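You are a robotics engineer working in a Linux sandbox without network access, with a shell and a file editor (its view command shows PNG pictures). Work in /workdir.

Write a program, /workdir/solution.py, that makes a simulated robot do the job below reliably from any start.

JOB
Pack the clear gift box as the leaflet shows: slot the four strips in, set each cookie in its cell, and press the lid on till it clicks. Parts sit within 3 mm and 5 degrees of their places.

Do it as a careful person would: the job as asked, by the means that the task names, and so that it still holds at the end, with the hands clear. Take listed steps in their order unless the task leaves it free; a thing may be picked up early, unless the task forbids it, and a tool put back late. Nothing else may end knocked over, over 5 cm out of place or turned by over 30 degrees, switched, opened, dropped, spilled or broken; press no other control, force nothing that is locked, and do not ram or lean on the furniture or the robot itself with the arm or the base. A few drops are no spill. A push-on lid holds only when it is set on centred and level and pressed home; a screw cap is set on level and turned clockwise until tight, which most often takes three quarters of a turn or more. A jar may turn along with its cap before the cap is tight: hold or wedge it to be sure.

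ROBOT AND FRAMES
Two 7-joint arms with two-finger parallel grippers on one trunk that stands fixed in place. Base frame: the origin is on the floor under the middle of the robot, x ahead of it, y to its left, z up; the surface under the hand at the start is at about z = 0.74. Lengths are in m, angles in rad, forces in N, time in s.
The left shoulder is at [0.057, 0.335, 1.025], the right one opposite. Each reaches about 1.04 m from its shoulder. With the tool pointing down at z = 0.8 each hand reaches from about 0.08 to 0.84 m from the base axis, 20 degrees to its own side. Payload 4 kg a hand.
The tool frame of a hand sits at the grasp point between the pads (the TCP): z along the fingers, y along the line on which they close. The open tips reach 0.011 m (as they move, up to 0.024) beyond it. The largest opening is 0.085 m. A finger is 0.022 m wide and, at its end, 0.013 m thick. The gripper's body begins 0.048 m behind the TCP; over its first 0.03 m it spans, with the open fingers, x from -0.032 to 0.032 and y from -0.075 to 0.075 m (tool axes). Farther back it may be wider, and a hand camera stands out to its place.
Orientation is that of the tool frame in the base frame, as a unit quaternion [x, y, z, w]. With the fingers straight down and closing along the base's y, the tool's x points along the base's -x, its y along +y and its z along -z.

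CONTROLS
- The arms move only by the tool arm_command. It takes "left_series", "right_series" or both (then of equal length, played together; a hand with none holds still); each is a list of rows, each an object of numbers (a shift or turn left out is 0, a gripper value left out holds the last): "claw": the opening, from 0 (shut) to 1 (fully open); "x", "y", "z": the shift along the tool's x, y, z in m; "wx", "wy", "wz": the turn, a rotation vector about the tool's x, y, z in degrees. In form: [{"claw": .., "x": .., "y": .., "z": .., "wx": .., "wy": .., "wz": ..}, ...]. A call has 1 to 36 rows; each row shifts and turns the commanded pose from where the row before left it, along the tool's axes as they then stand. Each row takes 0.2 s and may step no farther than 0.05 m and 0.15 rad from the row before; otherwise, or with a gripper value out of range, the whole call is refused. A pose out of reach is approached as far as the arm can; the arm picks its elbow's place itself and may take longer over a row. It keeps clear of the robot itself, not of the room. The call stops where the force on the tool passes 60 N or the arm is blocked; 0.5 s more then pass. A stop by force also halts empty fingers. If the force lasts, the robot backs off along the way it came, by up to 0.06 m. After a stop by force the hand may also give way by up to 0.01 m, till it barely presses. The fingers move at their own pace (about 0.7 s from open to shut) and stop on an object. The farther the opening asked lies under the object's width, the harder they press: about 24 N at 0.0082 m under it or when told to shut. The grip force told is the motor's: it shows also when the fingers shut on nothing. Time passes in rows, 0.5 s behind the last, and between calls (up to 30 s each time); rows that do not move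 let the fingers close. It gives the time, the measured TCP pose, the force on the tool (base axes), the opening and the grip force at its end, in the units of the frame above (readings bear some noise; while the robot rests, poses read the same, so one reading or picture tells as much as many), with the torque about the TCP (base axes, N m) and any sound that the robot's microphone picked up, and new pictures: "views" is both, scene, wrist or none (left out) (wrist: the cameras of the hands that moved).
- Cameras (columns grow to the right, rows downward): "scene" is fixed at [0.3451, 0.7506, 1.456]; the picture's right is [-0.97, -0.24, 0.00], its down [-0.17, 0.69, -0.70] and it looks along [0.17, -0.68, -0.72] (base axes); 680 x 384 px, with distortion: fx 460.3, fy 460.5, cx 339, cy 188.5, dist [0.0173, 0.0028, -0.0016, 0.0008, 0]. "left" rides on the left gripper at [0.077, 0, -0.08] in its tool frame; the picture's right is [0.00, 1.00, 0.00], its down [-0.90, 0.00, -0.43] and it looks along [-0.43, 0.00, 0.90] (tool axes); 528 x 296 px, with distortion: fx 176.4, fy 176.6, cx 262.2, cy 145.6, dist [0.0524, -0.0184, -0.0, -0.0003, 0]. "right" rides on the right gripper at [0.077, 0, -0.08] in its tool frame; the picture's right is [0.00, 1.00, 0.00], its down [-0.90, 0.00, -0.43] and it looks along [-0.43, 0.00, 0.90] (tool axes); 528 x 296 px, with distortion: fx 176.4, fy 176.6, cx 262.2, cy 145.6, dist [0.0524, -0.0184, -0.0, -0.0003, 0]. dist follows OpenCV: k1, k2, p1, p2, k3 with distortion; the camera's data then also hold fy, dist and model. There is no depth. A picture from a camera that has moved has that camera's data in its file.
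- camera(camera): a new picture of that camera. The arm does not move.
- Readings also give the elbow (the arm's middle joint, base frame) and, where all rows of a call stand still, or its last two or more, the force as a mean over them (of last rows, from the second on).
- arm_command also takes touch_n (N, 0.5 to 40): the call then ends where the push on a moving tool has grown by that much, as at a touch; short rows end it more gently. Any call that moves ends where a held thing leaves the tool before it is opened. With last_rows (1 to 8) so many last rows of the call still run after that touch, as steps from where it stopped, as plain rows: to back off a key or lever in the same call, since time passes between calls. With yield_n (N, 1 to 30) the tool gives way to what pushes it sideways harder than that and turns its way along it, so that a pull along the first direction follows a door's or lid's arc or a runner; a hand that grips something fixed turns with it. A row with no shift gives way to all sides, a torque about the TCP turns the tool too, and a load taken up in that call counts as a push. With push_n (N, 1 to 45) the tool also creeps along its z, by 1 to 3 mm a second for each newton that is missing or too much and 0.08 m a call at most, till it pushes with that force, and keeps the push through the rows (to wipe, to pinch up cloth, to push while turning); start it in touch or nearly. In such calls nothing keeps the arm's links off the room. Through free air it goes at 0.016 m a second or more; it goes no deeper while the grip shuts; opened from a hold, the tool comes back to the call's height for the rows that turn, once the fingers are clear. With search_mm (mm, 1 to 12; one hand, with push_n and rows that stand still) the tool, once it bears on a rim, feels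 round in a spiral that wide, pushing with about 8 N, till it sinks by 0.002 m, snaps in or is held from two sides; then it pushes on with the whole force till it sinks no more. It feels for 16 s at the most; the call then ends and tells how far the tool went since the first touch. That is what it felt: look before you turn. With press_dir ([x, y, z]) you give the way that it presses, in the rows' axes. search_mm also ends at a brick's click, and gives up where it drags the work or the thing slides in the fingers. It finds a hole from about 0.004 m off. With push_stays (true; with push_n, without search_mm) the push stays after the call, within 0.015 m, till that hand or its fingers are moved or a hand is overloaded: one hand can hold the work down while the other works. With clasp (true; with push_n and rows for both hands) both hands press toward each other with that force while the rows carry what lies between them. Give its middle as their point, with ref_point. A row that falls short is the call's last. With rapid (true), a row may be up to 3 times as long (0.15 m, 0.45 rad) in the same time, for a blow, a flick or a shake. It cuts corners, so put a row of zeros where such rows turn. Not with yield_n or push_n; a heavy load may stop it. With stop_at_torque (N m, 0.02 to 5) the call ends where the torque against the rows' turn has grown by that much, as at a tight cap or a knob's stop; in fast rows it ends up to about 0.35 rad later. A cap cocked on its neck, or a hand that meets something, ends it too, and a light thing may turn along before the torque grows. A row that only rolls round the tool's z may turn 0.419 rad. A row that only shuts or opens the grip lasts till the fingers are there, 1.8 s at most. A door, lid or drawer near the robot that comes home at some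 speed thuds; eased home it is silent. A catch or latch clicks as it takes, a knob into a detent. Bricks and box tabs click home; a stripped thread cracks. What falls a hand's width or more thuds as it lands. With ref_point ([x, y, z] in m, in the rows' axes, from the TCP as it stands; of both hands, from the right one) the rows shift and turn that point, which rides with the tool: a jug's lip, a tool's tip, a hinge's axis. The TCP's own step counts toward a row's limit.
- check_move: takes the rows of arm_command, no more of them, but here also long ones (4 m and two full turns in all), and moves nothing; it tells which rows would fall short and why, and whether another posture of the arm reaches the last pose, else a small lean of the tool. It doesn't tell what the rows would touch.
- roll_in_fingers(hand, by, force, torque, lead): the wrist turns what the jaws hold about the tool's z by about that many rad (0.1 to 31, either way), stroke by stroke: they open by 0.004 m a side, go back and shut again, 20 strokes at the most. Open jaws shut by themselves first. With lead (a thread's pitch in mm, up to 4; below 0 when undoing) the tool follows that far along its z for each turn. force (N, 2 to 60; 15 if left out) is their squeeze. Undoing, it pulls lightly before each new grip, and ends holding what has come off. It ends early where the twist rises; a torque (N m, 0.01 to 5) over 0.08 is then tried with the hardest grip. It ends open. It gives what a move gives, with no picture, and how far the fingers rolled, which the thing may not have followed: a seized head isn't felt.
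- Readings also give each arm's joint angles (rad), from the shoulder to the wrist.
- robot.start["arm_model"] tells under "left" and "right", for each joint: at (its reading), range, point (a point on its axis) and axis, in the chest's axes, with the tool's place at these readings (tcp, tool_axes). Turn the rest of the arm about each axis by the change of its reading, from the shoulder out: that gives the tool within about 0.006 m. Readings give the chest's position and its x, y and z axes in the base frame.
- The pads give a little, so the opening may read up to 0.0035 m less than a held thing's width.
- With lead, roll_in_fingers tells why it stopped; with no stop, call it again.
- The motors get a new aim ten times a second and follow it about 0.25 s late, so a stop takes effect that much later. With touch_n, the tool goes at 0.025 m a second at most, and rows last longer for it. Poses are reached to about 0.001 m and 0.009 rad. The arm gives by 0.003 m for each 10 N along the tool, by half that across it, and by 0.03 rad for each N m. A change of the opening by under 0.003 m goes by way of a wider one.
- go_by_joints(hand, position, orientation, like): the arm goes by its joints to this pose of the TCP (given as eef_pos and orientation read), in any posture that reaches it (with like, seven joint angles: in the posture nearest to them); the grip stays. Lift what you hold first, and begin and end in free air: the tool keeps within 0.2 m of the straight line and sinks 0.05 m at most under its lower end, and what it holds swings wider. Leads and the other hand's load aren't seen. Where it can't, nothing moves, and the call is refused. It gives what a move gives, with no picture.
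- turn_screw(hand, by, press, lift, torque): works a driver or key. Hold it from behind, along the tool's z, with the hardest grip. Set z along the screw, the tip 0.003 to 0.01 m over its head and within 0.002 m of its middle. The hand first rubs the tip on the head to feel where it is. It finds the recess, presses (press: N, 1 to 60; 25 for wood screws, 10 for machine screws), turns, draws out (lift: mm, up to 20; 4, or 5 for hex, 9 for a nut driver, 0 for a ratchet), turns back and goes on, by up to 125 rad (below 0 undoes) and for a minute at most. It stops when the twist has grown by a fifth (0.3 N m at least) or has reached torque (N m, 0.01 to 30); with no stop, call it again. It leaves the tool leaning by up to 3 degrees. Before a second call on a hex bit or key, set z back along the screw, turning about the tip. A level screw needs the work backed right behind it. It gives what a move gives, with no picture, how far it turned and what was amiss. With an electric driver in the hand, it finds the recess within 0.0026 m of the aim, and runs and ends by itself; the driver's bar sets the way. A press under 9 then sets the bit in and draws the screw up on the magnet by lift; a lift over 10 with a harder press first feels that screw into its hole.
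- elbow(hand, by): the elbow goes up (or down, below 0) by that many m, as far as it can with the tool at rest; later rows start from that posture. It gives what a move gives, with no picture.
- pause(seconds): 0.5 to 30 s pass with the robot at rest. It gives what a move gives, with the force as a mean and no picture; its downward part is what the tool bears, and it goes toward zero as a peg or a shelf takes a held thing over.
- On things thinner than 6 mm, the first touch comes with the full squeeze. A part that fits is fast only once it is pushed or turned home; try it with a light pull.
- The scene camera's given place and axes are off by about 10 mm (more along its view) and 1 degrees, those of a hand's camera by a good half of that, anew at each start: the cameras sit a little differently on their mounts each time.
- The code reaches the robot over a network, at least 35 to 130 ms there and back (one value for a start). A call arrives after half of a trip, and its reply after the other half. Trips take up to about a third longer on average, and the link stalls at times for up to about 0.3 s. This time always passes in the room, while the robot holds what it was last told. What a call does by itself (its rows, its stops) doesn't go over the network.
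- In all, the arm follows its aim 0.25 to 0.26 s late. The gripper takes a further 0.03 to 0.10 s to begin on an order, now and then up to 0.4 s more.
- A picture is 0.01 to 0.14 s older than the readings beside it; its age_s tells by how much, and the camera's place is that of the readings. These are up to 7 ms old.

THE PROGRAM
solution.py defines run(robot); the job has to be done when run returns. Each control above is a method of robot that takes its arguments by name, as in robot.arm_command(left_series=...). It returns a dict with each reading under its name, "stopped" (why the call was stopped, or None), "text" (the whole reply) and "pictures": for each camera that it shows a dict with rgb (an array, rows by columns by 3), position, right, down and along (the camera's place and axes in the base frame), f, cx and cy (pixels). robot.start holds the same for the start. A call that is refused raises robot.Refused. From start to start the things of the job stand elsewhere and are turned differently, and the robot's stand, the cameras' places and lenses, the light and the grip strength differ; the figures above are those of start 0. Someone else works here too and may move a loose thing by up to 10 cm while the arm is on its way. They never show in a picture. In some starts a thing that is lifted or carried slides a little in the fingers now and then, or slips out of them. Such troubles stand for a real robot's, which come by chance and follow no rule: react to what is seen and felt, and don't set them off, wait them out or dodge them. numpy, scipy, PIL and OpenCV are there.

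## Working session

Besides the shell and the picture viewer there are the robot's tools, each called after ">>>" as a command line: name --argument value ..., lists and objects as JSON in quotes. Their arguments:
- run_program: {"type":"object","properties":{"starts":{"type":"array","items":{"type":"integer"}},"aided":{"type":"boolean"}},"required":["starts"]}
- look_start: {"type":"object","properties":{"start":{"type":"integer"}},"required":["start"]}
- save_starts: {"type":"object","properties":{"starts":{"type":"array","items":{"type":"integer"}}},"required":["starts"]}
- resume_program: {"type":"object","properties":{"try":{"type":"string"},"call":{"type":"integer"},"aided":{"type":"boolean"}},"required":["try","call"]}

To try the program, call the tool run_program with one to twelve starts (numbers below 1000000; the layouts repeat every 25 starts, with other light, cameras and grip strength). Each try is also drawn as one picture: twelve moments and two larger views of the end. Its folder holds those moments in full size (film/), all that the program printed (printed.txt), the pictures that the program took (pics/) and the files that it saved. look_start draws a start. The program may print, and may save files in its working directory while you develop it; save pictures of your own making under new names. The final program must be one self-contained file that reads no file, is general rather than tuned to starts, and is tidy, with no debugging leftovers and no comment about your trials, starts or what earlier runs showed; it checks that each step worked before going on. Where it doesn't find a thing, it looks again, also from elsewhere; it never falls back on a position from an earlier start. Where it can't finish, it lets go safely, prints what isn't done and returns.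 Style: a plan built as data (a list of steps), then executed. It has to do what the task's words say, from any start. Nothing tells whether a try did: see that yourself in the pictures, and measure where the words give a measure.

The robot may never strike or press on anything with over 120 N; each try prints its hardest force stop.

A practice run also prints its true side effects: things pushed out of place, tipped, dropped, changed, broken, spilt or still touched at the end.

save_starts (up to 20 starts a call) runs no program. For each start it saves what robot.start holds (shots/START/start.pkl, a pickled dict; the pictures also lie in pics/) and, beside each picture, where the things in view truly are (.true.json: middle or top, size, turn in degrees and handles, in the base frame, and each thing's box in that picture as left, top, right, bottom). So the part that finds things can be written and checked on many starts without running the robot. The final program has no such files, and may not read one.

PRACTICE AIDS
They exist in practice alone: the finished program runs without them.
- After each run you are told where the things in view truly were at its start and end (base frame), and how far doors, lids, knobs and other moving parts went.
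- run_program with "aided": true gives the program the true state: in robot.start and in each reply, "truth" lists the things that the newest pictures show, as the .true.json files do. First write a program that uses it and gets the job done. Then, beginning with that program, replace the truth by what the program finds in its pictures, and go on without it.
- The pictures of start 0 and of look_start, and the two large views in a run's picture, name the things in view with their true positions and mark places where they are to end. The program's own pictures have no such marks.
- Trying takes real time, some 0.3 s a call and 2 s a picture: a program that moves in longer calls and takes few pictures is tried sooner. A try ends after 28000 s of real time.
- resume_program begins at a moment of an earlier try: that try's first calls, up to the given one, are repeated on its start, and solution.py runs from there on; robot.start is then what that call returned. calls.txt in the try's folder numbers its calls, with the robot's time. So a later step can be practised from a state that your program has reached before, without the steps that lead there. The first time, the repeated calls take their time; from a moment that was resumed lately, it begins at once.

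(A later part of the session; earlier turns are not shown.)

```bash
cd /workdir; sed -n 420,960p solution.py
```

```text
        yaw = self.yaws(top, np.arctan2(way[1], way[0]) + turn, np.pi)[0]
        start = pose_of(*top[:2], top[2] + fingertip(opening), yaw)
        self.travel(self.leaning(at_height(start, max(start[2] + 12 * MM, HOVER))), opening=opening)
        start = self.leaning(start)
        gap = self.lower(start, start[2] - 7 * MM, touch=2, step=MM) - 7 * MM
        if self.stopped and gap < 5 * MM:
            pressed = self.aim - pose_of(z=0.8 * MM)
            self.move(pressed, pressed + pose_of(*way[:2]), step=MM, **options)
        self.go(self.aim + pose_of(z=6 * MM), step=2 * MM)

    def release(self, opening):
        self.load = None
        self.grip(opening)
        self.rise()

    def put_back(self):
        """Set the load down where it was taken from."""
        source = self.load.source
        for _ in range(3):
            self.travel(self.leaning(at_height(source, source[2] + 30 * MM)))
            if self.lower(source, source[2] - 2 * MM, touch=4, step=3 * MM) < 9 * MM:
                break
        self.release(self.opening + 12 * MM)

    def back_off(self):
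        """After a setback: get clear, with open fingers unless they still carry their load."""
        if not self.holds():
            self.release(min(self.opening + 10 * MM, WIDEST))
        self.rise()
        if self.cramped:
            self.move(self.within_reach(at_height(self.aim, TABLE + 0.24)))
            self.take_posture()

    def look(self):
        picture = self.robot.camera(camera=self.name)["pictures"][self.name]
        given = np.array([picture["right"], picture["down"], picture["along"]]).T
        tool = pose_from(self.pose[:3], given @ CAMERA_AXES.T, self.pose[3])
        self.biases.append(picture["position"] - carry(tool, CAMERA_PLACE) - [0, 0, self.level])
        tool[:3] += (self.biases[-1] - np.mean(self.biases, axis=0)) / 2
        return View(picture, tool, self.opening, self.mount, self.balance)

    def look_down(self, spot, height, opening=WIDEST):
        """A view from straight above a spot, with the least turn of the wrist that gets there."""
        poses = [self.viewpoint(spot, height, yaw, pitch * DEG)
                 for pitch in (-10, -20, -30) for yaw in self.yaws(spot, self.pose[3], 15 * DEG)]
        poses = [pose for pose in poses if self.reaches(pose)]
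        self.travel(min(poses, key=lambda pose: round(apart(carry(pose, CAMERA_PLACE), spot), 3)),
                    opening=None if self.load else opening)
        return self.look()

    def take_posture(self):
        self.cramped = False
        pose = pose_of(0.52, self.side * 0.33, 1.0, self.side * QUARTER, -15 * DEG)
        turned = Rotation.from_matrix(axes_of(pose) @ TOOL_AXES).as_quat()
        self.read(self.robot.go_by_joints(hand=self.name, position=pose[:3].tolist(),
                                          orientation=turned.tolist(), like=POSTURE))
        self.aim = self.pose.copy()

    def park(self):
        pose = pose_of(0.36, self.side * 0.49 + 0.03, 1.0, self.side * QUARTER)
        if apart(self.pose, pose) > 0.02:
            self.travel(pose)


# ---------------------------------------------------------------- the box

FLOOR = TABLE + 4 * MM
FLOOR_HALF = 77.2 * MM
FLOOR_TINT = np.array([1.04, 1.01, 0.95])
RIM = TABLE + 36 * MM
GROOVE = 26.6 * MM
CELL = 53.3 * MM


def floor_edge(points, eye):
    """The floor's edge shows between the ribs, and only from inside its wall."""
    size = abs(points[:, :2])
    along = size.min(1)
    facing = (np.sign(points[:, :2]) * eye[:2])[np.arange(len(points)), size.argmax(1)]
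    return (abs(along - GROOVE) > 13 * MM) & (along < 69 * MM) & (facing < 64 * MM)


def white_on_table(inside, outside):
    plausible = (outside[..., 1] > 0.3 * inside[..., 1]) & (inside[..., 2] > 0.7 * inside[..., 0])
    return (inside - outside)[..., 0] / 14 * plausible


BOX = Shape(block((-FLOOR_HALF, FLOOR_HALF), (-FLOOR_HALF, FLOOR_HALF), (0,)), white_on_table, floor_edge)


def along_line(chart, offset, step):
    """At each point of a chart, its mean along a line that passes at an offset in x or in y."""
    length, axis = round(0.14 / step), abs(offset[:2]).argmax()
    return cv2.blur(np.roll(chart, -round(offset[axis] / step), axis), (length, 2) if axis == 0 else (2, length))


def spot_box(view, around, near_yaw, strips, half=0.3):
    """The pose at which a square of the floor's size is whiter than all round it, and red at its strips."""
    step, best = 2.5 * MM, (0.0, None)
    margin = round((FLOOR_HALF + 13 * MM) / step)
    for yaw in near_yaw + np.arange(-45, 45, 3) * DEG:
        rgb, free, points = view.chart(pose_of(*around[:2], FLOOR, yaw), half, step)
        white, sides = np.log(rgb.min(2) + 20), []
        for axis, sign in product((0, 1), (1, -1)):
            rise = np.clip(np.roll(white, sign * 8, axis) - white, -0.3, 0.3) * free
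            sides.append(along_line(rise, sign * margin * step * np.eye(2)[axis], step))
        score = np.maximum(np.min(sides, 0) + np.mean(sides, 0), 0)
        if strips:
            rgb, free, _ = view.chart(pose_of(*around[:2], FLOOR + 18 * MM, yaw), half, step)
            red = np.clip(redness(rgb), 0, 0.25) * free
            score += len(strips) * np.min([along_line(red, strip.corners.mean(0), step) for strip in strips], 0)
        score = score[margin:-margin, margin:-margin]
        index = np.unravel_index(score.argmax(), score.shape)
        if score[index] > best[0]:
            best = score[index], pose_of(*points[margin:, margin:][index], yaw)
    if best[1] is None:
        return None
    pose, agreement = fit([view], [BOX, *strips], best[1], [0.01, 0.01, 0.01, 0.1, 0, 0])
    return at_height(pose, FLOOR) if agreement > 0.6 and len(outline(view, BOX, pose)[0]) > 35 else None


def in_box(box, places, margin=10 * MM):
    return abs(local(box, places)[..., :2]).max(-1) < FLOOR_HALF + margin


def fit_box(view, guess, strips):
    """The box's pose by its floor, with the strips that are in it as a guide; None if they disagree."""
    fits = [fit([view], [BOX, *strips], guess, [0.01, 0.01, 0, 0.1, 0, 0], reaches)
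            for reaches in ((8, 4, 2.5), (30, 15, 6, 2.5))]
    pose, agreement = max(fits, key=lambda item: item[1])
    pose = fit([view], [BOX], pose, [0.003, 0.003, 0, 0.02, 0, 0], (2.5,))[0]
    return pose if agreement > 0.7 else None


def white_balance(views, box):
    """The gains for red, green and blue that give the box's white floor its proper tint."""
    charts = [view.chart(box, 60 * MM, 5 * MM) for view in views]
    floor = np.median(np.vstack([rgb[free] for rgb, free, _ in charts]), axis=0)
    return FLOOR_TINT * floor.mean() / floor


def calibrate(hand, box):
    """Find the camera's seat on the hand and its colour cast from views of the box; gives the box's true pose."""
    views = []
    for turn, height, pitch, roll in [(20, 0.21, 5, 0), (60, 0.17, -22, 0), (100, 0.17, 0, 22),
                                      (130, 0.25, 5, 0), (160, 0.17, -10, -22), (200, 0.17, 8, 0),
                                      (240, 0.21, -22, 0)]:
        yaw = hand.bearing(box) + hand.side * turn * DEG
        spot = carry(pose_of(*box[:3], yaw), [-0.015 - 0.001 * max(pitch + 22, 0), 0, 0])
        hand.travel(hand.viewpoint(spot, height, yaw, pitch * DEG, roll * DEG))
        views.append(hand.look())
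    box, agreement = fit(views, [BOX], box, [0.02, 0.02, 0.002, 0.1, 0, 0] + [0.01] * 3 + [0.015] * 3,
                         reaches=(45, 30, 18, 9, 4, 2.5), swell=1.3)
    if agreement < 0.75:
        raise Setback("the views of the box disagree")
    hand.mount = views[0].mount
    hand.balance = hand.balance * white_balance(views, box)
    hand.level += box[2] - FLOOR
    hand.pose[2] -= box[2] - FLOOR
    hand.aim[2] -= box[2] - FLOOR
    return at_height(box, FLOOR)


# ---------------------------------------------------------------- strips

STRIP_HALF = 77 * MM
STRIP_WIDTH = 3 * MM
STRIP_HEIGHT = 24 * MM
RACK_TOP = TABLE + 32 * MM
STRIP_TOP = FLOOR + STRIP_HEIGHT
STRIP_HELD = pose_of(z=-9 * MM)
STRIP_OPENING = 20 * MM


def crimson(rgb):
    return rgb[..., 0] - 2 * rgb[..., 1] + rgb[..., 2]


def redness(rgb):
    return crimson(rgb) / (rgb.sum(-1) + 30)


def red_on_other(inside, outside):
    return (crimson(inside) - crimson(outside)) / 9 * (redness(inside) > 0.08)


def pink_on_other(inside, outside):
    return (crimson(inside) - crimson(outside)) / 4 * (redness(inside) > 0)


def top_edge(points, eye):
    return points[:, 2] > STRIP_HEIGHT - 0.1 * MM


def top_and_ends(points, eye):
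    """At a grazing angle a strip's side mirrors its surroundings, which hides its lower edge."""
    return (points[:, 2] > -0.1 * MM) | (abs(points[:, 1]) < 1.4 * MM)


STRIP = Shape(block((-STRIP_HALF, STRIP_HALF), (-1.5 * MM, 1.5 * MM), (-STRIP_HEIGHT, 0)), red_on_other, top_and_ends)


def groove(turn, side):
    """Where the middle of a strip's top belongs in the box."""
    return compose(pose_of(yaw=turn), pose_of(0, side * GROOVE, STRIP_HEIGHT))


def slotted(turn, side):
    """A strip as a part of the box; its top edge shows even through the lid."""
    return Shape(carry(groove(turn, side), STRIP.corners), pink_on_other, top_edge)


def red_bars(view, around, half=0.2):
    """Rough poses of the straight red things of a strip's length that show in a view, even where they cross."""
    rgb, free, _ = view.chart(pose_of(*around[:2], RACK_TOP - STRIP_HEIGHT / 2), half, MM)
    red = cv2.dilate(np.uint8((redness(rgb) > 0.14) & free) * 255, np.ones((3, 3)))
    middle, found, bars = len(red) // 2, [], []
    for yaw in np.arange(0, 180, 1.5):
        turn = cv2.getRotationMatrix2D((middle, middle), -yaw, 1)
        turned = cv2.warpAffine(red, turn, red.shape, flags=cv2.INTER_NEAREST)
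        lines = cv2.erode(cv2.morphologyEx(turned, cv2.MORPH_CLOSE, np.ones((5, 1))), np.ones((101, 1)), borderValue=0)
        _, _, stats, centres = cv2.connectedComponentsWithStats(lines)
        for (_, _, width, length, area), (y, x) in zip(stats[1:], centres[1:]):
            if 15 < length < 95 and width < 45:
                place = carry(pose_of(*around[:2], RACK_TOP, yaw * DEG), [(x - middle) * MM, (y - middle) * MM, 0])
                found.append((area, pose_of(*place, yaw * DEG)))
    for _, bar in sorted(found, key=lambda item: -item[0]):
        if all(apart(bar, known) > 15 * MM or abs(np.sin(bar[3] - known[3])) > 0.35 for known in bars):
            bars.append(bar)
    return bars


def standing_strips(view, around):
    """The poses of the strips that stand apart from each other in a view from aslant."""
    rgb, free, points = view.chart(pose_of(*around[:2], RACK_TOP - STRIP_HEIGHT / 2), 0.2, MM)
    red = cv2.morphologyEx(np.uint8((redness(rgb) > 0.2) & free), cv2.MORPH_CLOSE, np.ones((7, 7)))
    _, labels, stats, _ = cv2.connectedComponentsWithStats(red)
    strips = []
    for label in np.flatnonzero(stats[:, cv2.CC_STAT_AREA] > 300):
        spots = points[labels == label][:, :2]
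        axes = np.linalg.eigh(np.cov(spots.T))[1]
        low, high = np.percentile(spots @ axes, [0.5, 99.5], axis=0)
        width, length = high - low
        if label and 0.13 < length < 0.19 and width < 0.04:
            strips.append(pose_of(*axes @ (low + high) / 2, RACK_TOP, np.arctan2(axes[1, 1], axes[0, 1])))
    return strips


def notches_up(view, strip):
    """Whether a strip, seen aslant, has its two notches in its upper edge; None if that is unclear."""
    gaps = []
    for depth in (3 * MM, STRIP_HEIGHT - 3 * MM):
        face = np.sign(local(strip, view.eye)[1]) * (1.5 * MM if depth > STRIP_HEIGHT / 2 else -1.5 * MM)
        along = np.arange(-10, 10.1, 0.5) * MM
        points = [[(side * GROOVE + x, face, -depth) for x in along] for side in (1, -1)]
        red = redness(view.colours(view.pixels(carry(strip, points)))[0])
        gaps.append((np.median(red, 1) - red[:, abs(along) < 4 * MM].min(1)).mean())
    return gaps[0] > gaps[1] if abs(gaps[0] - gaps[1]) > 0.05 else None


# ---------------------------------------------------------------- a fallen strip

SLAB = Shape(block((-STRIP_HALF, STRIP_HALF), (-STRIP_HEIGHT / 2, STRIP_HEIGHT / 2), (-1.5 * MM, 1.5 * MM)),
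             red_on_other)
SLAB_OPENING = 30 * MM
SLAB_DEPTH = fingertip(STRIP_HEIGHT) - 3 * MM
SLAB_GRASPS = np.array([0, 12, -12, 30, -30, 55, -55]) * MM
EXCHANGE = pose_of(0.54, 0.1, 0.88, 240 * DEG, 30 * DEG)


def on_edge(slab, side):
    """The pose of a fallen strip with the edge on one side taken as its top."""
    return compose(slab, pose_of(0, side * STRIP_HEIGHT / 2, roll=-side * QUARTER))


def upright(slab):
    return abs(slab[5]) > 70 * DEG


def is_racked(slab, box):
    level = abs(slab[2] + STRIP_HEIGHT / 2 - RACK_TOP) < 5 * MM and abs(slab[4]) < 2.5 * DEG
    return level and upright(slab) and not in_box(box, slab[:3], 25 * MM)


def is_slotted(bar, box, strips):
    return any(abs(local(levelled(bar), carry(box, strip.corners))[:, 1]).max() < 8 * MM for strip in strips)


def fallen_strip(views, box, strips):
    """The pose of the face of a strip under the cameras that is neither slotted nor racked, or None."""
    def overhead(pose, radius):
        return min(apart(pose, view.eye) for view in views) < radius

    starts = [pose_of(z=-depth, roll=roll * DEG) for depth in (0, 24 * MM) for roll in (-45, 0, 45, 90)]
    bars, best = [], (None, 0.6)
    for view in views:
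        bars += [bar for bar in red_bars(view, view.eye) if apart(bar, view.eye) < 0.14 and overhead(bar, 0.08)
                 and not is_slotted(bar, box, strips) and all(apart(bar, known) > 8 * MM for known in bars)]
    for bar in bars:
        fits = [fit(views, [SLAB], bar + start, [0.01, 0.01, 0.01, 0.1, 0.1, 0.5], (10, 5, 2.5)) for start in starts]
        slab, agreement = max(fits, key=lambda item: item[1])
        slab[5] = nearest_angle(slab[5], 0, np.pi)
        stowed = is_racked(slab, box) or is_slotted(slab, box, strips)
        if agreement > best[1] and overhead(slab, 0.06) and not stowed:
            best = slab, agreement
    return best[0]


def crowding(view, slab, box, strips):
    """For each grasp along a fallen strip, what share of the room for a finger is taken on its right and left."""
    face = pose_of(*slab[:5])
    rgb, _, points = view.chart(face, 70 * MM, 2 * MM)
    (x, y, _), z, spots = local(face, points).transpose(2, 0, 1), points[..., 2], local(box, points)
    flare = 5 * MM + 0.2 * (RIM - z)
    near = in_box(box, points, 2 * MM + flare)
    taken = near & ~in_box(box, points, 2 * MM - flare) & (z < RIM - MM)
    taken |= ~near & (z < STRIP_TOP) & (redness(rgb) > np.where(z < TABLE + 12 * MM, -0.03, 0.18))
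    for strip in strips:
        middle, half = strip.corners.mean(0) - [0, 0, 3 * MM], np.ptp(strip.corners, axis=0) / 2
        taken |= (abs(spots - middle) < half + 2 * MM).all(-1)
    return np.array([[taken[(abs(x - along) < 13 * MM) & (abs(y - side * 23 * MM) < 7.5 * MM)].mean()
                      for side in (-1, 1)] for along in SLAB_GRASPS])


# ---------------------------------------------------------------- cookies

COOKIE_WIDTH = 35 * MM
COOKIE_WAIST = 12.5 * MM
COOKIE_HEIGHT = 26 * MM
COOKIE_FOOT = TABLE + 2 * MM
COOKIE_OPENING = 50 * MM
COOKIE_BOUND = 0.36
SLIDE_OPENING = 12 * MM
PINCH_PITCHES = np.arange(0, -41, -4) * DEG


def yellowness(rgb):
    return ((rgb[..., 0] + rgb[..., 1]) / 2 - rgb[..., 2]) / (rgb.sum(-1) + 30)


def yellow_on_other(inside, outside):
    return (yellowness(inside) - yellowness(outside)) / 0.025


def cream_on_grey(inside, outside):
    return (yellowness(inside) - yellowness(outside)) / 0.003


def dark_on_light(inside, outside):
    return (outside - inside)[..., 1] / 8 * (inside[..., 1] < 0.75 * outside[..., 1])


def light_on_dark(inside, outside):
    return (inside - outside).mean(-1) / 6


def dome(radius, widest=13):
    return lathe((radius, widest), (radius - 0.6, widest + 3), (radius / 2 + 4.5, 21), (7.3, 25), (3, 26))


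COOKIES = {"white": Shape(dome(14.7), light_on_dark),
           "yellow": Shape(dome(16.4, 15.5), yellow_on_other),
           "brown": Shape(dome(17.2), dark_on_light)}
LEAST_AGREEMENT = {"white": 0.72, "yellow": 0.55, "brown": 0.55}
BOXED_AGREEMENT = 0.57
BOXED_COOKIES = {**COOKIES, "white": Shape(dome(16.6), cream_on_grey)}


def ring(radius, z, count=24):
    turns = np.linspace(0, 2 * np.pi, count, endpoint=False)
    return np.c_[radius * np.cos(turns), radius * np.sin(turns), np.full(count, z)]


def kind_of(view, pose):
    """Which cookie stands at a pose, by the colour of its dome and the mark on its top."""
    flank, free = view.colours(view.pixels(carry(pose, ring(10 * MM, 22 * MM))))
    top = view.colours(view.pixels(carry(pose, np.vstack([ring(r * MM, COOKIE_HEIGHT) for r in (0.5, 2, 3.5)]))))[0]
    flank, light = np.median(flank, axis=0), np.median(view.rgb[..., 1])
    mark = top[:, 1] / (flank[1] + 1)
    if free.mean() < 0.8:
        return None
    if yellowness(flank) > 0.19 and redness(flank) < 0.05 and mark.min() < 0.95:
        return "yellow"
    if flank[1] < 0.5 * light and mark.max() > 2:
        return "brown"
    if yellowness(flank) < 0.08 and abs(redness(flank)) < 0.05 and flank[1] > 0.8 * light and mark.min() > 0.85:
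        return "white"
    return None


def round_things(view, half):
    """Poses near the point under a camera at which something of a cookie's size stands out."""
    step = 2 * MM
    rgb, free, points = view.chart(pose_of(*view.eye[:2], TABLE + 17 * MM), half, step)
    shade = cv2.GaussianBlur(np.log(rgb + 25), (0, 0), 1)
    steps = []
    for way in ring(1, 0, 16)[:, :2]:
        inner, edge, outer = (np.roll(shade, np.int32(np.round(-way * radius * MM / step)), (0, 1))
                              for radius in (11, 17, 23))
        steps.append(np.maximum(np.linalg.norm(inner - outer, axis=2), np.linalg.norm(inner - edge, axis=2)))
    score = cv2.GaussianBlur(np.sort(steps, axis=0)[1:7].mean(0), (0, 0), 1.5) * free
    peaks = (score == cv2.dilate(score, np.ones((13, 13)))) & (score > 0.06)
    peaks &= np.linalg.norm((points - view.eye)[..., :2], axis=2) < half - 24 * MM
    return [pose_of(*point[:2], COOKIE_FOOT) for point in points[peaks]]


def fit_cookie(view, kind, guess):
    """The pose of a cookie of a kind near a guess, and how well it agrees with the view."""
    shape = COOKIES[kind]
    _, pixels, normals = outline(view, shape, guess)
    shifts = block(np.arange(-10.5, 11, 1.5), np.arange(-10.5, 11, 1.5), (0,)) * MM
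    pixels = pixels + (view.pixels(guess[:3] + shifts) - view.pixels(guess[:3]))[:, None]
    contrast = shape.contrast(view.colours(pixels - normals)[0], view.colours(pixels + normals)[0])
    scores = np.clip(contrast, -1, 3).sum(1) / max(len(normals), 20)
    if scores.max() < 0.6:
        return guess, 0.0
    guess = guess + pose_of(*shifts[scores.argmax()])
    pose, agreement = fit([view], [shape], guess, [0.004, 0.004, 0, 0, 0, 0], (3, 2.5), swell=1.3)
    return pose, agreement * (kind_of(view, pose) == kind)


def spot_cookies(view, kind, box, half):
    """The cookies of a kind that a view shows outside the box: their poses, and how sure each is."""
    fits = [fit_cookie(view, kind, guess) for guess in round_things(view, half) if not in_box(box, guess[:3])]
    return [(pose, sure) for pose, sure in fits if sure > LEAST_AGREEMENT[kind] and pose[1] < COOKIE_BOUND]


def pinch_point(pitch):
    """Where a cookie's waist lies in the hand: close to the tips, and to their lower corner."""
    return np.array([-9 * MM * np.sin(pitch), 0, 3 * MM - fingertip(COOKIE_WIDTH)])


def pinch_pose(place, yaw, pitch, held=None):
    """The hand's pose that brings a cookie's waist to a place."""
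    pose = pose_of(*place[:3], yaw, pitch)
    return np.r_[carry(pose, -(pinch_point(pitch) if held is None else held)), pose[3:]]


def pinch_yaws(hand, place, pitch):
    """The yaws with which a hand at a pitch reaches a cookie on the table, and gets there."""
    def reached(yaw):
        return all(hand.reaches(pinch_pose([*place[:2], TABLE + z], yaw, pitch)) for z in (COOKIE_WAIST, 70 * MM))
    return list(filter(reached, hand.yaws(place, 0.0, 7.5 * DEG)))


def least_pitch(hand, *places):
    """The smallest pitch with which a hand has a choice of yaws at all of some places."""
    fitting = (pitch for pitch in PINCH_PITCHES if all(len(pinch_yaws(hand, place, pitch)) > 4 for place in places))
    return next(fitting, -np.inf)


def clutter(view, cookie, yaw):
    """How many edges there are where the open fingers would come down beside a cookie."""
    rgb, free, _ = view.chart(pose_of(*cookie[:2], TABLE + 10 * MM, yaw), 44 * MM, 2 * MM)
    shade = np.log(rgb + 25)
    edges = np.hypot(*(np.linalg.norm(np.gradient(shade, axis=axis), axis=2) for axis in (0, 1))) * free
    return np.clip(edges[14:31, np.r_[:11, 34:45]] - 0.04, 0, 0.15).mean()


def release_pose(box, seat, yaw, pitch, held):
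    """The lowest pose over a cell in which the opening fingers stay clear of strips and walls."""
    pose = pinch_pose(seat, yaw, pitch, held)
    tip = -fingertip(COOKIE_WIDTH)
    fingers = carry(pose, block((-11 * MM, 11 * MM), (-35 * MM, 35 * MM), (tip, tip + 10 * MM)))
    inside = abs(local(box, fingers)[:, :2]).max() < FLOOR_HALF - MM
    return at_height(pose, pose[2] + (STRIP_TOP if inside else RIM) + 2 * MM - fingers[:, 2].min())


# ---------------------------------------------------------------- the lid

LID_HALF = 84.5 * MM
LID_TOP = TABLE + 12 * MM
LID_HOME = RIM + 3 * MM
LID_HELD = pose_of(z=-29 * MM)
KNOB_WIDTH = 27 * MM


def grey_on_table(inside, outside):
    return (crimson(inside) - crimson(outside)) / 5 * (redness(inside) < 0.06) * (yellowness(outside) < 0.08)


def lid_edge(points, eye):
    return abs(points[:, :2]).min(1) < LID_HALF - 6 * MM


LID = Shape(block((-LID_HALF, LID_HALF), (-LID_HALF, LID_HALF), (-1.5 * MM, 0)), grey_on_table, lid_edge)
KNOB = Shape(lathe((19, 0), (19, 1.5), (13.5, 27.5), (11.5, 29.5)), yellow_on_other)


def turn_lid(view, pose):
    """The lid's pose with the yaw at which its rim stands out best round the knob, and how well."""
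    along = np.linspace(-70, 70, 15) * MM
    yaws = np.arange(-45, 45, 1.5) * DEG
    sides = [[carry(pose_of(yaw=yaw + side * QUARTER), np.c_[np.full(15, LID_HALF + across), along, np.zeros(15)])
              for across in (-5 * MM, 5 * MM)] for yaw, side in product(yaws, range(4))]
    colours, free = view.colours(view.pixels(carry(pose, np.array(sides))))
    over_green = (free.all(1) & (redness(colours[:, 1]) < -0.05)).reshape(len(yaws), -1)
    steps = np.clip(grey_on_table(colours[:, 0], colours[:, 1]) / 2, -1, 1).reshape(len(yaws), -1)
    scores = (steps * over_green).sum(1)
    best = (np.roll(scores, 1) + scores + np.roll(scores, -1)).argmax()
    return compose(pose, pose_of(yaw=yaws[best])), scores[best] / max(over_green[best].sum(), 26)


def spot_lid(view, around, box, half=0.25):
    """The pose of the lid on the table, found by its golden knob; None if it is not in view."""
    rgb, free, points = view.chart(pose_of(*around[:2], LID_TOP + 12 * MM), half, 2 * MM)
    gold = np.uint8((yellowness(rgb) > 0.17) & free & ~in_box(box, points))
    count, labels, stats, _ = cv2.connectedComponentsWithStats(cv2.morphologyEx(gold, cv2.MORPH_CLOSE, np.ones((3, 3))))
    lids = []
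    for label in range(1, count):
        if 120 < stats[label, cv2.CC_STAT_AREA] < 700:
            guess = pose_of(*points[labels == label].mean(0)[:2], LID_TOP)
            lids.append(turn_lid(view, fit([view], [KNOB], guess, [0.005, 0.005, 0, 0, 0, 0], (5, 2.5))[0]))
    lid, score = max(lids, key=lambda item: item[1], default=(None, 0))
    return lid if score > 0.7 else None


def lid_in_hand(view):
    """The pose in the hand of the lid, which may have slid down or turned between the fingers."""
    guess = compose(view.tool, LID_HELD - pose_of(z=4 * MM))
    knob = fit([view], [KNOB], guess, [0, 0, 0.008, 0, 0, 0], (14, 8, 4, 2.5), swell=1.3)[0]
    fits = [fit([view], [LID], compose(knob, pose_of(yaw=turn * DEG)), [0.002, 0, 0.002, 0.03, 0.02, 0], (5, 2.5))
            for turn in (0, 4, -4, 8, -8)]
    lid, agreement = max(fits, key=lambda item: item[1])
    if agreement < 0.35:
        raise Setback("the lid does not show clearly in the hand")
    return compose(inverse(view.tool), lid)


def slipped_lid(views, around, box):
    """The lid's pose, from where several views agree on its golden knob at any height up to the rim's, or None."""
    found = []
    for z in np.arange(LID_TOP, RIM + 20 * MM, 4 * MM):
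        plane = pose_of(*around[:2], z + 15 * MM)
        rgb, free, points = map(np.array, zip(*(view.chart(plane, 0.2, 2 * MM) for view in views)))
        gold = np.min(yellowness(rgb), axis=0, where=free, initial=0.25) * (free.sum(0) > 1)
        score = cv2.blur(gold, (15, 15)) * ~(in_box(box, points[0], 0) & (z < RIM))
        guess = pose_of(*points[0].reshape(-1, 3)[score.argmax(), :2], z)
        found.append(fit(views, [KNOB], guess, [0.005, 0.005, 0.005, 0, 0.15, 0.15], (6, 4, 2.5), swell=1.3))
    knob, agreement = max(found, key=lambda item: item[1])
    lid, _ = max((turn_lid(view, knob) for view in views), key=lambda item: item[1])
```

```bash
cd /workdir; sed -n 960,1499p solution.py
```

```text
    lid, _ = max((turn_lid(view, knob) for view in views), key=lambda item: item[1])
    return lid if agreement > 0.6 else None


# ---------------------------------------------------------------- the work

LOOKOUTS = [np.array(spot) for spot in product((0.38, 0.64), (-0.22, -0.02, 0.18, 0.38))]
SURVEY = [(np.array(spot), height) for height, spots in (
    (0.3, [(0.38, -0.02), (0.38, -0.22), (0.64, -0.22), (0.64, -0.02), (0.68, 0.14), (0.38, 0.18)]),
    (0.24, [(x, y) for y in (0.06, -0.12, -0.3) for x in (0.3, 0.51, 0.72)])) for spot in spots]
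ENTRY_SHIFTS = np.array([0, 0, 0.7, -0.7, 0, 1.4, -1.4, 0.7, -0.7, 2, -2]) * MM


class Packer:
    """The steps of the job, and what has been seen of the table so far."""

    def __init__(self, robot):
        self.left, self.right = Hand(robot, "left"), Hand(robot, "right")
        self.hand = self.left
        self.box = pose_of(0.47, 0.16, FLOOR)
        self.strips = []
        self.rack = None
        self.lid = None
        self.astray = False
        self.scattered = False
        self.leeway = 45 * MM
        self.survey = cycle(SURVEY)
        self.sightings = {kind: [] for kind in COOKIES}

    def use(self, hand):
        """Make a hand the working one, with the other out of its way."""
        if hand is not self.hand:
            self.hand.park()
            self.hand = hand
        return hand

    def search(self, name, first, spot):
        """Look from a place, then from the lookouts round about, until a thing is spotted."""
        for place in [first] + sorted(LOOKOUTS, key=lambda lookout: apart(lookout, first)):
            found = spot(self.hand.look_down(place, 0.3), place)
            if found is not None:
                return found
        raise Setback(f"no {name} was found")

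    def take_postures(self):
        for hand in (self.right, self.left):
            hand.take_posture()
            hand.grip(WIDEST)
            hand.park()

    def withdraw(self):
        """Put back whatever is still held, and take the hands away."""
        for hand in (self.left, self.right):
            if hand.load:
                self.use(hand).put_back()
        self.hand.park()

    # ------------------------------------------------------------ the box

    def find_box(self):
        """Search for the box; a sighting counts once it is borne out from right above."""
        def confirmed(view, around):
            for _ in range(3):
                box = spot_box(view, around, self.box[3], self.strips)
                if box is None or apart(box, view.eye) < 0.05:
                    return box
                view, around = self.hand.look_down(box, 0.3), box
            return None

        self.box = self.search("box", self.box, confirmed)

    def calibrate(self, name):
        self.use(getattr(self, name))
        self.find_box()
        self.box = calibrate(self.hand, self.box)

    def see_box(self, yaw=None):
        """Measure the box's pose afresh; gives the view."""
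        hand = self.hand
        for _ in range(3):
            if yaw is None:
                view = hand.look_down(self.box, 0.235)
            else:
                hand.travel(hand.viewpoint(carry(pose_of(*self.box[:3], yaw), [-0.045, 0, 0]), 0.21, yaw))
                view = hand.look()
            box = fit_box(view, self.box, self.strips)
            if box is not None:
                self.box = box
                return view
            self.find_box()
        raise Setback("the box could not be measured")

    def box_stands(self, view):
        """Whether a close view shows the box where it was measured."""
        shapes = self.strips if len(self.strips) > 2 else [BOX]
        box, agreement = fit([view], shapes, self.box, [0.005, 0.005, 0, 0.05, 0, 0], (4, 2.5))
        return agreement > 0.68 and apart(box, self.box) < 3.5 * MM

    def approach_box(self, pose, yaw=None):
        """Carry the load to a pose over the box, and see that the box has not shifted meanwhile; gives the view."""
        hand, measured = self.hand, self.box
        hand.travel(pose, step=0.025)
        view = hand.look()
        hand.check_load()
        if not self.box_stands(view):
            self.see_box(yaw)
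            if apart(self.box, measured) > MM:
                raise Setback("the box has shifted")
            hand.travel(pose, step=0.025)
        return view

    # ------------------------------------------------------------ strips

    def sight_strip(self, strip):
        """Hover over an upright strip and measure it closely."""
        hand = self.hand
        hand.travel(hand.leaning(compose(strip, pose_of(z=32 * MM))), opening=STRIP_OPENING)
        strip, agreement = fit([hand.look()], [STRIP], strip, [0.005, 0.005, 0, 0.05, 0, 0], (10, 5, 2.5))
        if agreement < 0.5:
            raise Setback("the strip is no longer where it was seen")
        return strip

    def take_upright_strip(self, strip):
        hand = self.hand
        self.rack = self.sight_strip(hand.facing(pose_of(*strip[:5])))
        self.astray = True
        hand.take("strip", self.rack, STRIP_WIDTH, hand.leaning(compose(self.rack, inverse(STRIP_HELD))))

    def take_flat_strip(self, slab, side, along):
        """Take a flat strip across its width, some way from its middle; its edge on one side is to become its top."""
        hand = self.hand
        low_edge = max(slab[2] - abs(np.sin(slab[5])) * STRIP_HEIGHT / 2, TABLE + 2 * MM)
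        grasp = hand.facing(compose(pose_of(*slab[:2], low_edge, *slab[3:5]), pose_of(along, 0, SLAB_DEPTH)))
        hand.travel(hand.leaning(at_height(grasp, max(grasp[2] + 15 * MM, HOVER))), opening=SLAB_OPENING)
        hand.take("strip", on_edge(pose_of(*slab[:5]), side), STRIP_HEIGHT, hand.leaning(grasp))

    def rest_strip(self):
        """Lay a flat strip across a corner of the box's rim, where its middle is free; gives its pose."""
        hand = self.hand
        yaw = hand.yaws(self.box, self.box[3] + QUARTER / 2, QUARTER)[0]
        slab = compose(pose_of(*self.box[:2], RIM + STRIP_WIDTH / 2, yaw), pose_of(y=56 * MM))
        hand.load.source = compose(slab, pose_of(-hand.load.held[0], 0, SLAB_DEPTH))
        hand.put_back()
        return slab

    def pick_racked_strip(self, near, up):
        """Look across the strips that stand near a pose, and take one with its notches the right way."""
        hand = self.hand
        bearing = hand.bearing(near)
        yaw = max(nearest_angle(near[3] + QUARTER, bearing, np.pi), bearing + 10 * DEG)
        for back in (0.07, 0.13, 0.19, 0.02):
            spot = carry(pose_of(*near[:3], yaw), [-back, 0, 0])
            hand.travel(hand.viewpoint(spot, 0.2, yaw, 12 * DEG), opening=WIDEST)
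            view = hand.look()
            for strip in sorted(standing_strips(view, near), key=lambda pose: apart(pose, view.eye)):
                if not in_box(self.box, strip[:3], 25 * MM) and notches_up(view, strip) == up:
                    self.take_upright_strip(strip)
                    return hand.load
        return None

    def get_at_strip(self, slab, views, up):
        """Take a fallen strip by its middle, or else move it to where that is easier; gives its pose."""
        side = np.copysign(1, slab[5])
        verdicts = [notches_up(view, on_edge(slab, side)) for view in (views[:2] if upright(slab) else views[2:])]
        notched = next((verdict for verdict in verdicts if verdict is not None), None)
        taken = crowding(views[2], slab, self.box, self.strips)
        grasp = (taken.max(1) + 1.5 * abs(SLAB_GRASPS)).argmin()
        try:
            if upright(slab) and notched == up:
                self.take_upright_strip(on_edge(slab, side))
                return slab
            if abs(slab[5]) < 35 * DEG and taken[grasp].max() < 0.2:
                self.take_flat_strip(slab, side if notched == up else -side, SLAB_GRASPS[grasp])
                well_held = notched is not None and abs(SLAB_GRASPS[grasp]) < 15 * MM and abs(slab[5]) < 17 * DEG
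                return slab if well_held else self.rest_strip()
        except Setback:
            self.hand.back_off()
        return self.slide_strip(slab, *taken[:3].mean(0))

    def slide_strip(self, slab, right, left):
        """Topple a fallen strip, or slide it toward the side that is less taken; gives its rough pose."""
        flat = abs(slab[5]) < 17 * DEG
        way = np.copysign(1, right - left - np.sin(2 * slab[5]) * (not flat)) * axes_of(levelled(slab))[:, 1]
        length = (7 + 15 * abs(right - left) if flat else 22) * MM
        height = carry(pose_of(roll=slab[5]), SLAB.corners)[:, 2].max()
        top = slab + pose_of(*(8 if upright(slab) else 4) * MM * way[:2], height)
        self.hand.drag(top, length * way, 0, 0, push_n=4)
        return slab + pose_of(*0.7 * length * way[:2])

    def slide_box_from(self, slab):
        """Slide the box a little away from a strip that has fallen so close to it that the fingers have no room."""
        place = local(self.box, slab[:3])[:2]
        length = min(FLOOR_HALF + 62 * MM - abs(place).max(), self.leeway)
        if length > 8 * MM and slab[2] < STRIP_TOP and not in_box(self.box, slab[:3], 3 * MM):
            start = self.box
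            self.box = compose(start, pose_of(*-length * np.trunc(place / abs(place).max())))
            self.leeway -= length
            self.hand.drag(start, self.box - start, 0, 0, push_n=4)
            self.see_box()

    def pick_fallen_strip(self, places, up):
        """Look from some places for a strip that has fallen, and take it."""
        hand = self.hand
        slab = fallen_strip([hand.look_down(place, 0.24) for place in places], self.box, self.strips)
        for _ in range(5):
            if slab is None:
                return None
            self.slide_box_from(slab)
            views = [hand.look_down(compose(levelled(slab), pose_of(y=y)), 0.24) for y in (-0.07, 0.07, 0)]
            slab = fallen_strip(views, self.box, self.strips)
            if slab is not None and apart(slab, views[-1].eye) < 0.04:
                slab = self.get_at_strip(slab, views, up)
            if hand.load:
                return hand.load
        raise Setback("the fallen strip cannot be got at")

    def pick_strip(self, up):
        """Take the strip that was dropped on the way from the rack to the box, or else one from the rack."""
        def pick_seen(view, around):
            bars = [bar for bar in red_bars(view, around, 0.3) if not is_slotted(bar, self.box, self.strips)]
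            for bar in bars:
                places = [compose(bar, pose_of(y=y)) for y in (-0.04, 0.04)]
                if self.rack is not None and self.pick_fallen_strip(places, up):
                    return self.hand.load
            return self.pick_racked_strip(bars[0], up) if bars else None

        if self.astray and self.pick_fallen_strip(np.linspace(self.rack, self.box, 4), up):
            return
        if self.rack is None or not self.pick_racked_strip(self.rack, up):
            self.search("strip", self.box + pose_of(0.1, 0.05), pick_seen)

    def turn_strip(self):
        """Pass a flat strip to the right hand, which turns it on edge by one end, and take it back."""
        left, right = self.left, self.right
        flat = left.load.held
        middle = compose(EXCHANGE, pose_of(*carry(flat, [0, 0, -STRIP_HEIGHT / 2]) * [1, 0, 1]))
        vice = compose(middle, pose_of(STRIP_HALF + 4 * MM, pitch=-QUARTER)) - pose_of(yaw=4 * QUARTER)
        rolls = [compose(vice, pose_of(yaw=turn)) for turn in np.linspace(-np.sign(flat[1]) * QUARTER, 0, 14)]
        left.travel(EXCHANGE)
        try:
            right.travel(compose(rolls[0], pose_of(z=0.05)), opening=STRIP_OPENING)
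            right.go(rolls[0], step=0.01)
            right.close_on("strip", middle, STRIP_WIDTH)
            left.release(SLAB_OPENING)
            left.go(compose(middle, pose_of(z=0.06)), step=0.02)
            right.go(*rolls[1:])
            strip = self.sight_strip(compose(middle, pose_of(z=STRIP_HEIGHT / 2)))
            left.go(compose(strip, inverse(STRIP_HELD)), step=0.01)
            left.close_on("strip", strip, STRIP_WIDTH)
            left.load.source = compose(self.rack, inverse(STRIP_HELD))
        finally:
            right.release(STRIP_OPENING)
            right.go(compose(right.aim, pose_of(z=0.06)), step=0.02)
            right.park()

    def strip_in_hand(self, view):
        self.hand.check_load()
        guess = compose(view.tool, pose_of(z=self.hand.load.held[2]))
        strip = fit([view], [STRIP], guess, [0.005, 0.001, 0, 0, 0, 0], (10, 5, 2.5))[0]
        return compose(inverse(view.tool), strip)

    def feel_home(self, home):
        """Lower the strip, shifting along it while it catches on the rim or a notch; False if it never goes in."""
        hand, entry = self.hand, home[2] + RIM - FLOOR
        for shift in ENTRY_SHIFTS:
            pose = compose(home, pose_of(shift))
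            hand.go(at_height(pose, max(hand.aim[2], entry) + 3 * MM), step=4 * MM)
            hand.lower(pose, entry - 5 * MM, touch=2, step=MM)
            if not hand.stopped:
                gap = hand.lower(pose, home[2] - 4 * MM, touch=4) - 4 * MM
                if gap < 7 * MM:
                    return True
        return False

    def slot_strip(self, up, turn, side):
        """Slot a strip with its notches up or down into the grooves on one side of the box's middle."""
        hand = self.use(self.left)
        if not hand.load:
            self.pick_strip(up)
        if hand.load.width > STRIP_WIDTH:
            self.turn_strip()
        yaw = hand.yaws(self.box, self.box[3] + turn, np.pi)[0]
        held = self.strip_in_hand(self.see_box(yaw))
        seat = compose(self.box, groove(turn, side))
        seat[3] = nearest_angle(seat[3], yaw, np.pi)
        above = at_height(compose(seat, inverse(held)), RIM + STRIP_HEIGHT + 18 * MM)
        held = self.strip_in_hand(self.approach_box(above, yaw))
        if not self.feel_home(compose(seat, inverse(held))):
            hand.put_back()
            self.find_box()
            raise Setback("the strip does not go into its grooves")
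        self.strips.append(slotted(turn, side))
        self.astray = False
        hand.release(14 * MM)

    def press_strip(self, turn, side):
        """Press on a slotted strip with a fingertip, and feel that it is down."""
        hand = self.hand
        top = compose(self.box, groove(turn, side))
        top[3] = nearest_angle(top[3], hand.pose[3], np.pi)
        top = compose(top, pose_of(0, 6 * MM, fingertip(0)))
        hand.travel(at_height(top, top[2] + 14 * MM), opening=0)
        gap = hand.lower(top, top[2] - 4 * MM, touch=5) - 4 * MM
        if abs(gap) > 2.5 * MM:
            hand.rise()
            self.see_box()
            raise Setback("the strip's top is not at its height")

    # ------------------------------------------------------------ cookies

    def sight(self, kind, cookie, agreement):
        """Note where a cookie was seen; the surest sighting comes last."""
        known = [item for item in self.sightings[kind] if apart(item[0], cookie) > 0.025]
        self.sightings[kind] = sorted(known + [(cookie, agreement)], key=lambda item: item[1])

    def survey_cookies(self):
        """Look for cookies from the next lookout."""
        spot, height = next(self.survey)
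        view = self.use(self.right if spot[1] < 0.1 else self.left).look_down(spot, height)
        for kind in COOKIES:
            for cookie, agreement in spot_cookies(view, kind, self.box, 0.27):
                self.sight(kind, cookie, agreement)

    def find_cookie(self, kind, seat):
        """Bring the better hand over a cookie of a kind; gives the cookie's pose and the view of it."""
        for _ in range(len(SURVEY) + 1):
            while self.sightings[kind]:
                cookie, agreement = self.sightings[kind].pop()
                hand = self.use(max((self.hand, self.left, self.right), key=lambda h: least_pitch(h, cookie, seat)))
                for height in (0.2, 0.18, 0.23):
                    view = hand.look_down(cookie, height, COOKIE_OPENING)
                    near = [pose for pose, _ in spot_cookies(view, kind, self.box, 0.15)]
                    if not near and agreement < 0.8:
                        break
                    cookie = min(near, key=lambda pose: apart(pose, view.eye), default=cookie)
                    if near and apart(cookie, view.eye) < 0.015:
                        self.sight(kind, cookie, 2.0)
                        return cookie, view
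            self.survey_cookies()
        raise Setback(f"no {kind} cookie was found")

    def pick_cookie(self, kind, seat):
        cookie, view = self.find_cookie(kind, seat)
        hand = self.hand
        least = least_pitch(hand, cookie, seat)
        choices = [(clutter(view, cookie, yaw) - 0.02 * pitch + 0.001 * abs(yaw - hand.pose[3]), yaw, pitch)
                   for pitch in PINCH_PITCHES[PINCH_PITCHES <= least][:3] if np.isfinite(least)
                   for yaw in pinch_yaws(hand, cookie, pitch)]
        if not choices:
            raise Setback(f"the {kind} cookie is out of reach")
        _, yaw, pitch = min(choices)
        waist = at_height(cookie, TABLE + COOKIE_WAIST)
        grasp = pinch_pose(waist, yaw, pitch)
        above = at_height(grasp, grasp[2] + 35 * MM)
        hand.travel(above)
        again, agreement = fit_cookie(hand.look(), kind, cookie)
        if agreement < 0.4 or apart(again, cookie) > 7.5 * MM:
            if apart(self.find_cookie(kind, seat)[0], cookie) > 2 * MM:
                raise Setback(f"the {kind} cookie is no longer where it was seen")
            self.use(hand).travel(above)
        self.astray = True
        hand.take(f"{kind} cookie", waist, COOKIE_WIDTH, grasp)

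    def seat(self, cell):
        return compose(self.box, pose_of(*np.array(cell) * CELL))

    def set_cookie(self, kind, cell):
        """Set a cookie of a kind into a cell of the box, unless one has slipped into it already."""
        if not self.hand.load:
            self.scattered |= self.astray
            if self.scattered and fit_cookie(self.see_box(), kind, self.seat(cell))[1] > BOXED_AGREEMENT:
                return
            self.pick_cookie(kind, self.seat(cell))
        hand, seat = self.hand, self.seat(cell)
        pitch, waist = hand.load.source[4], hand.load.held[:3] * [1, 0, 1]
        poses = [release_pose(self.box, seat, yaw, pitch, waist) for yaw in pinch_yaws(hand, seat, pitch)]
        if not poses:
            hand.put_back()
            raise Setback("the cell is out of reach")
        pose = min(poses, key=lambda pose: pose[2] + 0.001 * abs(pose[3] - hand.pose[3]))
        self.approach_box(at_height(pose, pose[2] + 22 * MM))
        gap = hand.lower(pose, pose[2], touch=3, step=4 * MM)
        if gap > 4 * MM:
            raise Setback("the cookie met something over its cell")
        self.sightings[kind].pop()
        self.astray = False
        hand.release(42 * MM)

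    def measure_cookie(self, view, kind, cell):
        """The pose of the cookie in a cell, from a view of the box or else from right over the cell."""
        for height in (0.2, 0.17, 0.23, None):
            cookie, agreement = fit_cookie(view, kind, self.seat(cell))
            if agreement > BOXED_AGREEMENT:
                return fit([view], [BOXED_COOKIES[kind]], cookie, [0.002, 0.002, 0, 0, 0, 0], (3, 2.5))[0]
            if height:
                view = self.hand.look_down(self.seat(cell), height)
        raise Setback(f"no upright {kind} cookie shows in its cell")

    def slide_cookie(self, cookie, seat):
        """Lay the fingertips on a cookie's dome and slide it to the middle of its cell."""
        top = compose(seat, pose_of(*np.clip(local(seat, cookie[:3])[:2], -2.5 * MM, 2.5 * MM), COOKIE_HEIGHT))
        hand = self.use(min((self.hand, self.left, self.right), key=lambda h: abs(h.overreach(at_height(top, TRAVEL)))))
        hand.drag(top, seat - cookie, SLIDE_OPENING, QUARTER)

    def centre_cookies(self, slack, *cells):
        """See that the cookies in some cells sit in the middle of them, and slide those that do not."""
        for _ in range(3):
            view = self.see_box()
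            cookies = [(self.measure_cookie(view, kind, cell), self.seat(cell)) for kind, cell in cells]
            astray = [pair for pair in cookies if apart(*pair) > slack]
            if not astray:
                return
            for cookie, seat in astray:
                self.slide_cookie(cookie, seat)
        raise Setback("a cookie does not stay in the middle of its cell")

    # ------------------------------------------------------------ the lid

    def pick_lid(self):
        hand = self.hand
        lid = self.search("lid", self.box + pose_of(0, 0.2), lambda view, around: spot_lid(view, around, self.box))
        lid[3] = hand.yaws(lid, lid[3], QUARTER)[0]
        hand.travel(compose(lid, pose_of(z=0.06)), opening=45 * MM)
        view = hand.look()
        knob, agreement = fit([view], [KNOB], lid, [0.005, 0.005, 0, 0, 0, 0], (10, 5, 2.5), swell=1.3)
        lid = fit([view], [LID], knob, [0.002, 0.002, 0, 0.05, 0, 0], (6, 4, 2.5))[0]
        if agreement < 0.45 or apart(knob, lid) > 5 * MM:
            raise Setback("the lid is no longer where it was seen")
        self.lid = lid
        hand.take("lid", lid, KNOB_WIDTH, compose(lid, inverse(LID_HELD)))

    def retrieve_lid(self):
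        """If the lid has slipped and lies or leans on something, lift it off and set it back as it was."""
        hand, path = self.use(self.left), np.linspace(self.lid, self.box, 3)
        views = [hand.look_down(place + pose_of(x), 0.26) for place in path for x in (-0.06, 0.06)]
        lid = slipped_lid(views, path[1], self.box)
        if lid is None or lid[2] < LID_TOP + 4 * MM:
            return
        top, slope = carry(lid, [0, 0, 15 * MM]), axes_of(lid)[:2, 2]
        grasp = hand.leaning(pose_of(*top + [0, 0, 19 * MM], hand.yaws(top, np.arctan2(*slope[::-1]), np.pi)[0]))
        hand.travel(hand.leaning(at_height(grasp, grasp[2] + 45 * MM)), opening=55 * MM)
        hand.take("lid", lid, KNOB_WIDTH, grasp)
        yaw = hand.yaws(self.lid, self.lid[3] + grasp[3] - lid[3], QUARTER)[0]
        hand.load.source = pose_of(*self.lid[:2], LID_TOP - LID_HELD[2], yaw)
        hand.go(*(hand.leaning(at_height(pose, TRAVEL + 40 * MM)) for pose in (grasp, hand.load.source)), step=0.02)
        hand.put_back()

    def press_home(self, home):
        """Lower the lid onto the box and press until it clicks."""
        hand = self.hand
        hand.go(at_height(home, home[2] + 13 * MM), step=0.01)
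        gap = hand.lower(home, home[2] - 3 * MM, touch=3, step=MM) - 3 * MM
        if gap > 4.5 * MM:
            raise Setback("the lid rests on the rim")
        for force in (22, 30, 40):
            hand.lower(home, hand.aim[2] - 20 * MM, touch=force, step=MM)
            if "snap" in hand.heard:
                return
        raise Setback("the lid does not click")

    def press_lid(self, slack, *cells):
        """Put the lid on; after a setback, begin again with the lid on the table and the cookies checked afresh."""
        hand = self.left
        if hand.load:
            hand.put_back()
        if self.lid is not None:
            self.retrieve_lid()
            self.centre_cookies(slack, *cells)
        self.use(hand)
        self.see_box()
        self.pick_lid()
        seat = pose_of(*self.box[:2], LID_HOME, hand.yaws(self.box, self.box[3], QUARTER)[0])
        hand.travel(at_height(seat, TRAVEL), step=0.025)
        view = hand.look()
        hand.check_load()
        if not self.box_stands(view):
            raise Setback("the box has shifted")
        self.press_home(compose(seat, inverse(lid_in_hand(view))))
        hand.release(45 * MM)

    def check_lid(self):
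        """From well above, with the hand clear, see that the lid's knob stands over the middle of the box."""
        view = self.hand.look_down(self.box, 0.3)
        knob, agreement = fit([view], [KNOB], at_height(self.box, LID_HOME), [0.005, 0.005, 0, 0, 0, 0], swell=1.3)
        if agreement < 0.45 or apart(knob, self.box) > 5 * MM:
            self.see_box()
            raise Setback("the lid does not show in the middle of the box")


# ---------------------------------------------------------------- the plan

@dataclass
class Step:
    title: str
    action: Callable
    arguments: tuple = ()


STRIPS = [("near strip, notches up", True, QUARTER, 1), ("far strip, notches up", True, QUARTER, -1),
          ("left strip, notches down", False, 0.0, 1), ("right strip, notches down", False, 0.0, -1)]
CELLS = [("white", (0, 0)),
         *(("yellow", cell) for cell in ((1, 0), (0, 1), (-1, 0), (0, -1))),
         *(("brown", cell) for cell in ((1, 1), (-1, 1), (1, -1), (-1, -1)))]
ATTEMPTS = 5

PLAN = [
    Step("bring the arms into posture", Packer.take_postures),
    *(Step(f"measure the {name} camera on the box", Packer.calibrate, (name,)) for name in ("right", "left")),
    *(step for name, up, turn, side in STRIPS for step in (
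        Step(f"slot in the {name}", Packer.slot_strip, (up, turn, side)),
        Step(f"press down the {name}", Packer.press_strip, (turn, side)))),
    *(step for kind, cell in CELLS for step in (
        Step(f"set a {kind} cookie in cell {cell}", Packer.set_cookie, (kind, cell)),
        Step(f"centre the cookie in cell {cell}", Packer.centre_cookies, (1.7 * MM, (kind, cell))))),
    Step("check all cookies", Packer.centre_cookies, (2 * MM, *CELLS)),
    Step("press the lid on", Packer.press_lid, (2 * MM, *CELLS)),
    Step("check the lid", Packer.check_lid),
]


def carry_out(packer, step, failures):
    """Do one step, beginning it afresh after each setback; False if it cannot be done."""
    for attempt in range(ATTEMPTS):
        try:
            if attempt:
                packer.hand.back_off()
            step.action(packer, *step.arguments)
            return True
        except failures as failure:
            print(f"{step.title}: {failure}")
    return False


def run(robot):
    packer, failures, steps = Packer(robot), (Setback, robot.Refused), list(PLAN)
    while steps and carry_out(packer, steps[0], failures):
        steps.pop(0)
    if steps:
        carry_out(packer, Step("take the hands away", Packer.withdraw), failures)
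    print("Not done: " + "; ".join(step.title for step in steps) if steps else "The box is packed and shut.")
```

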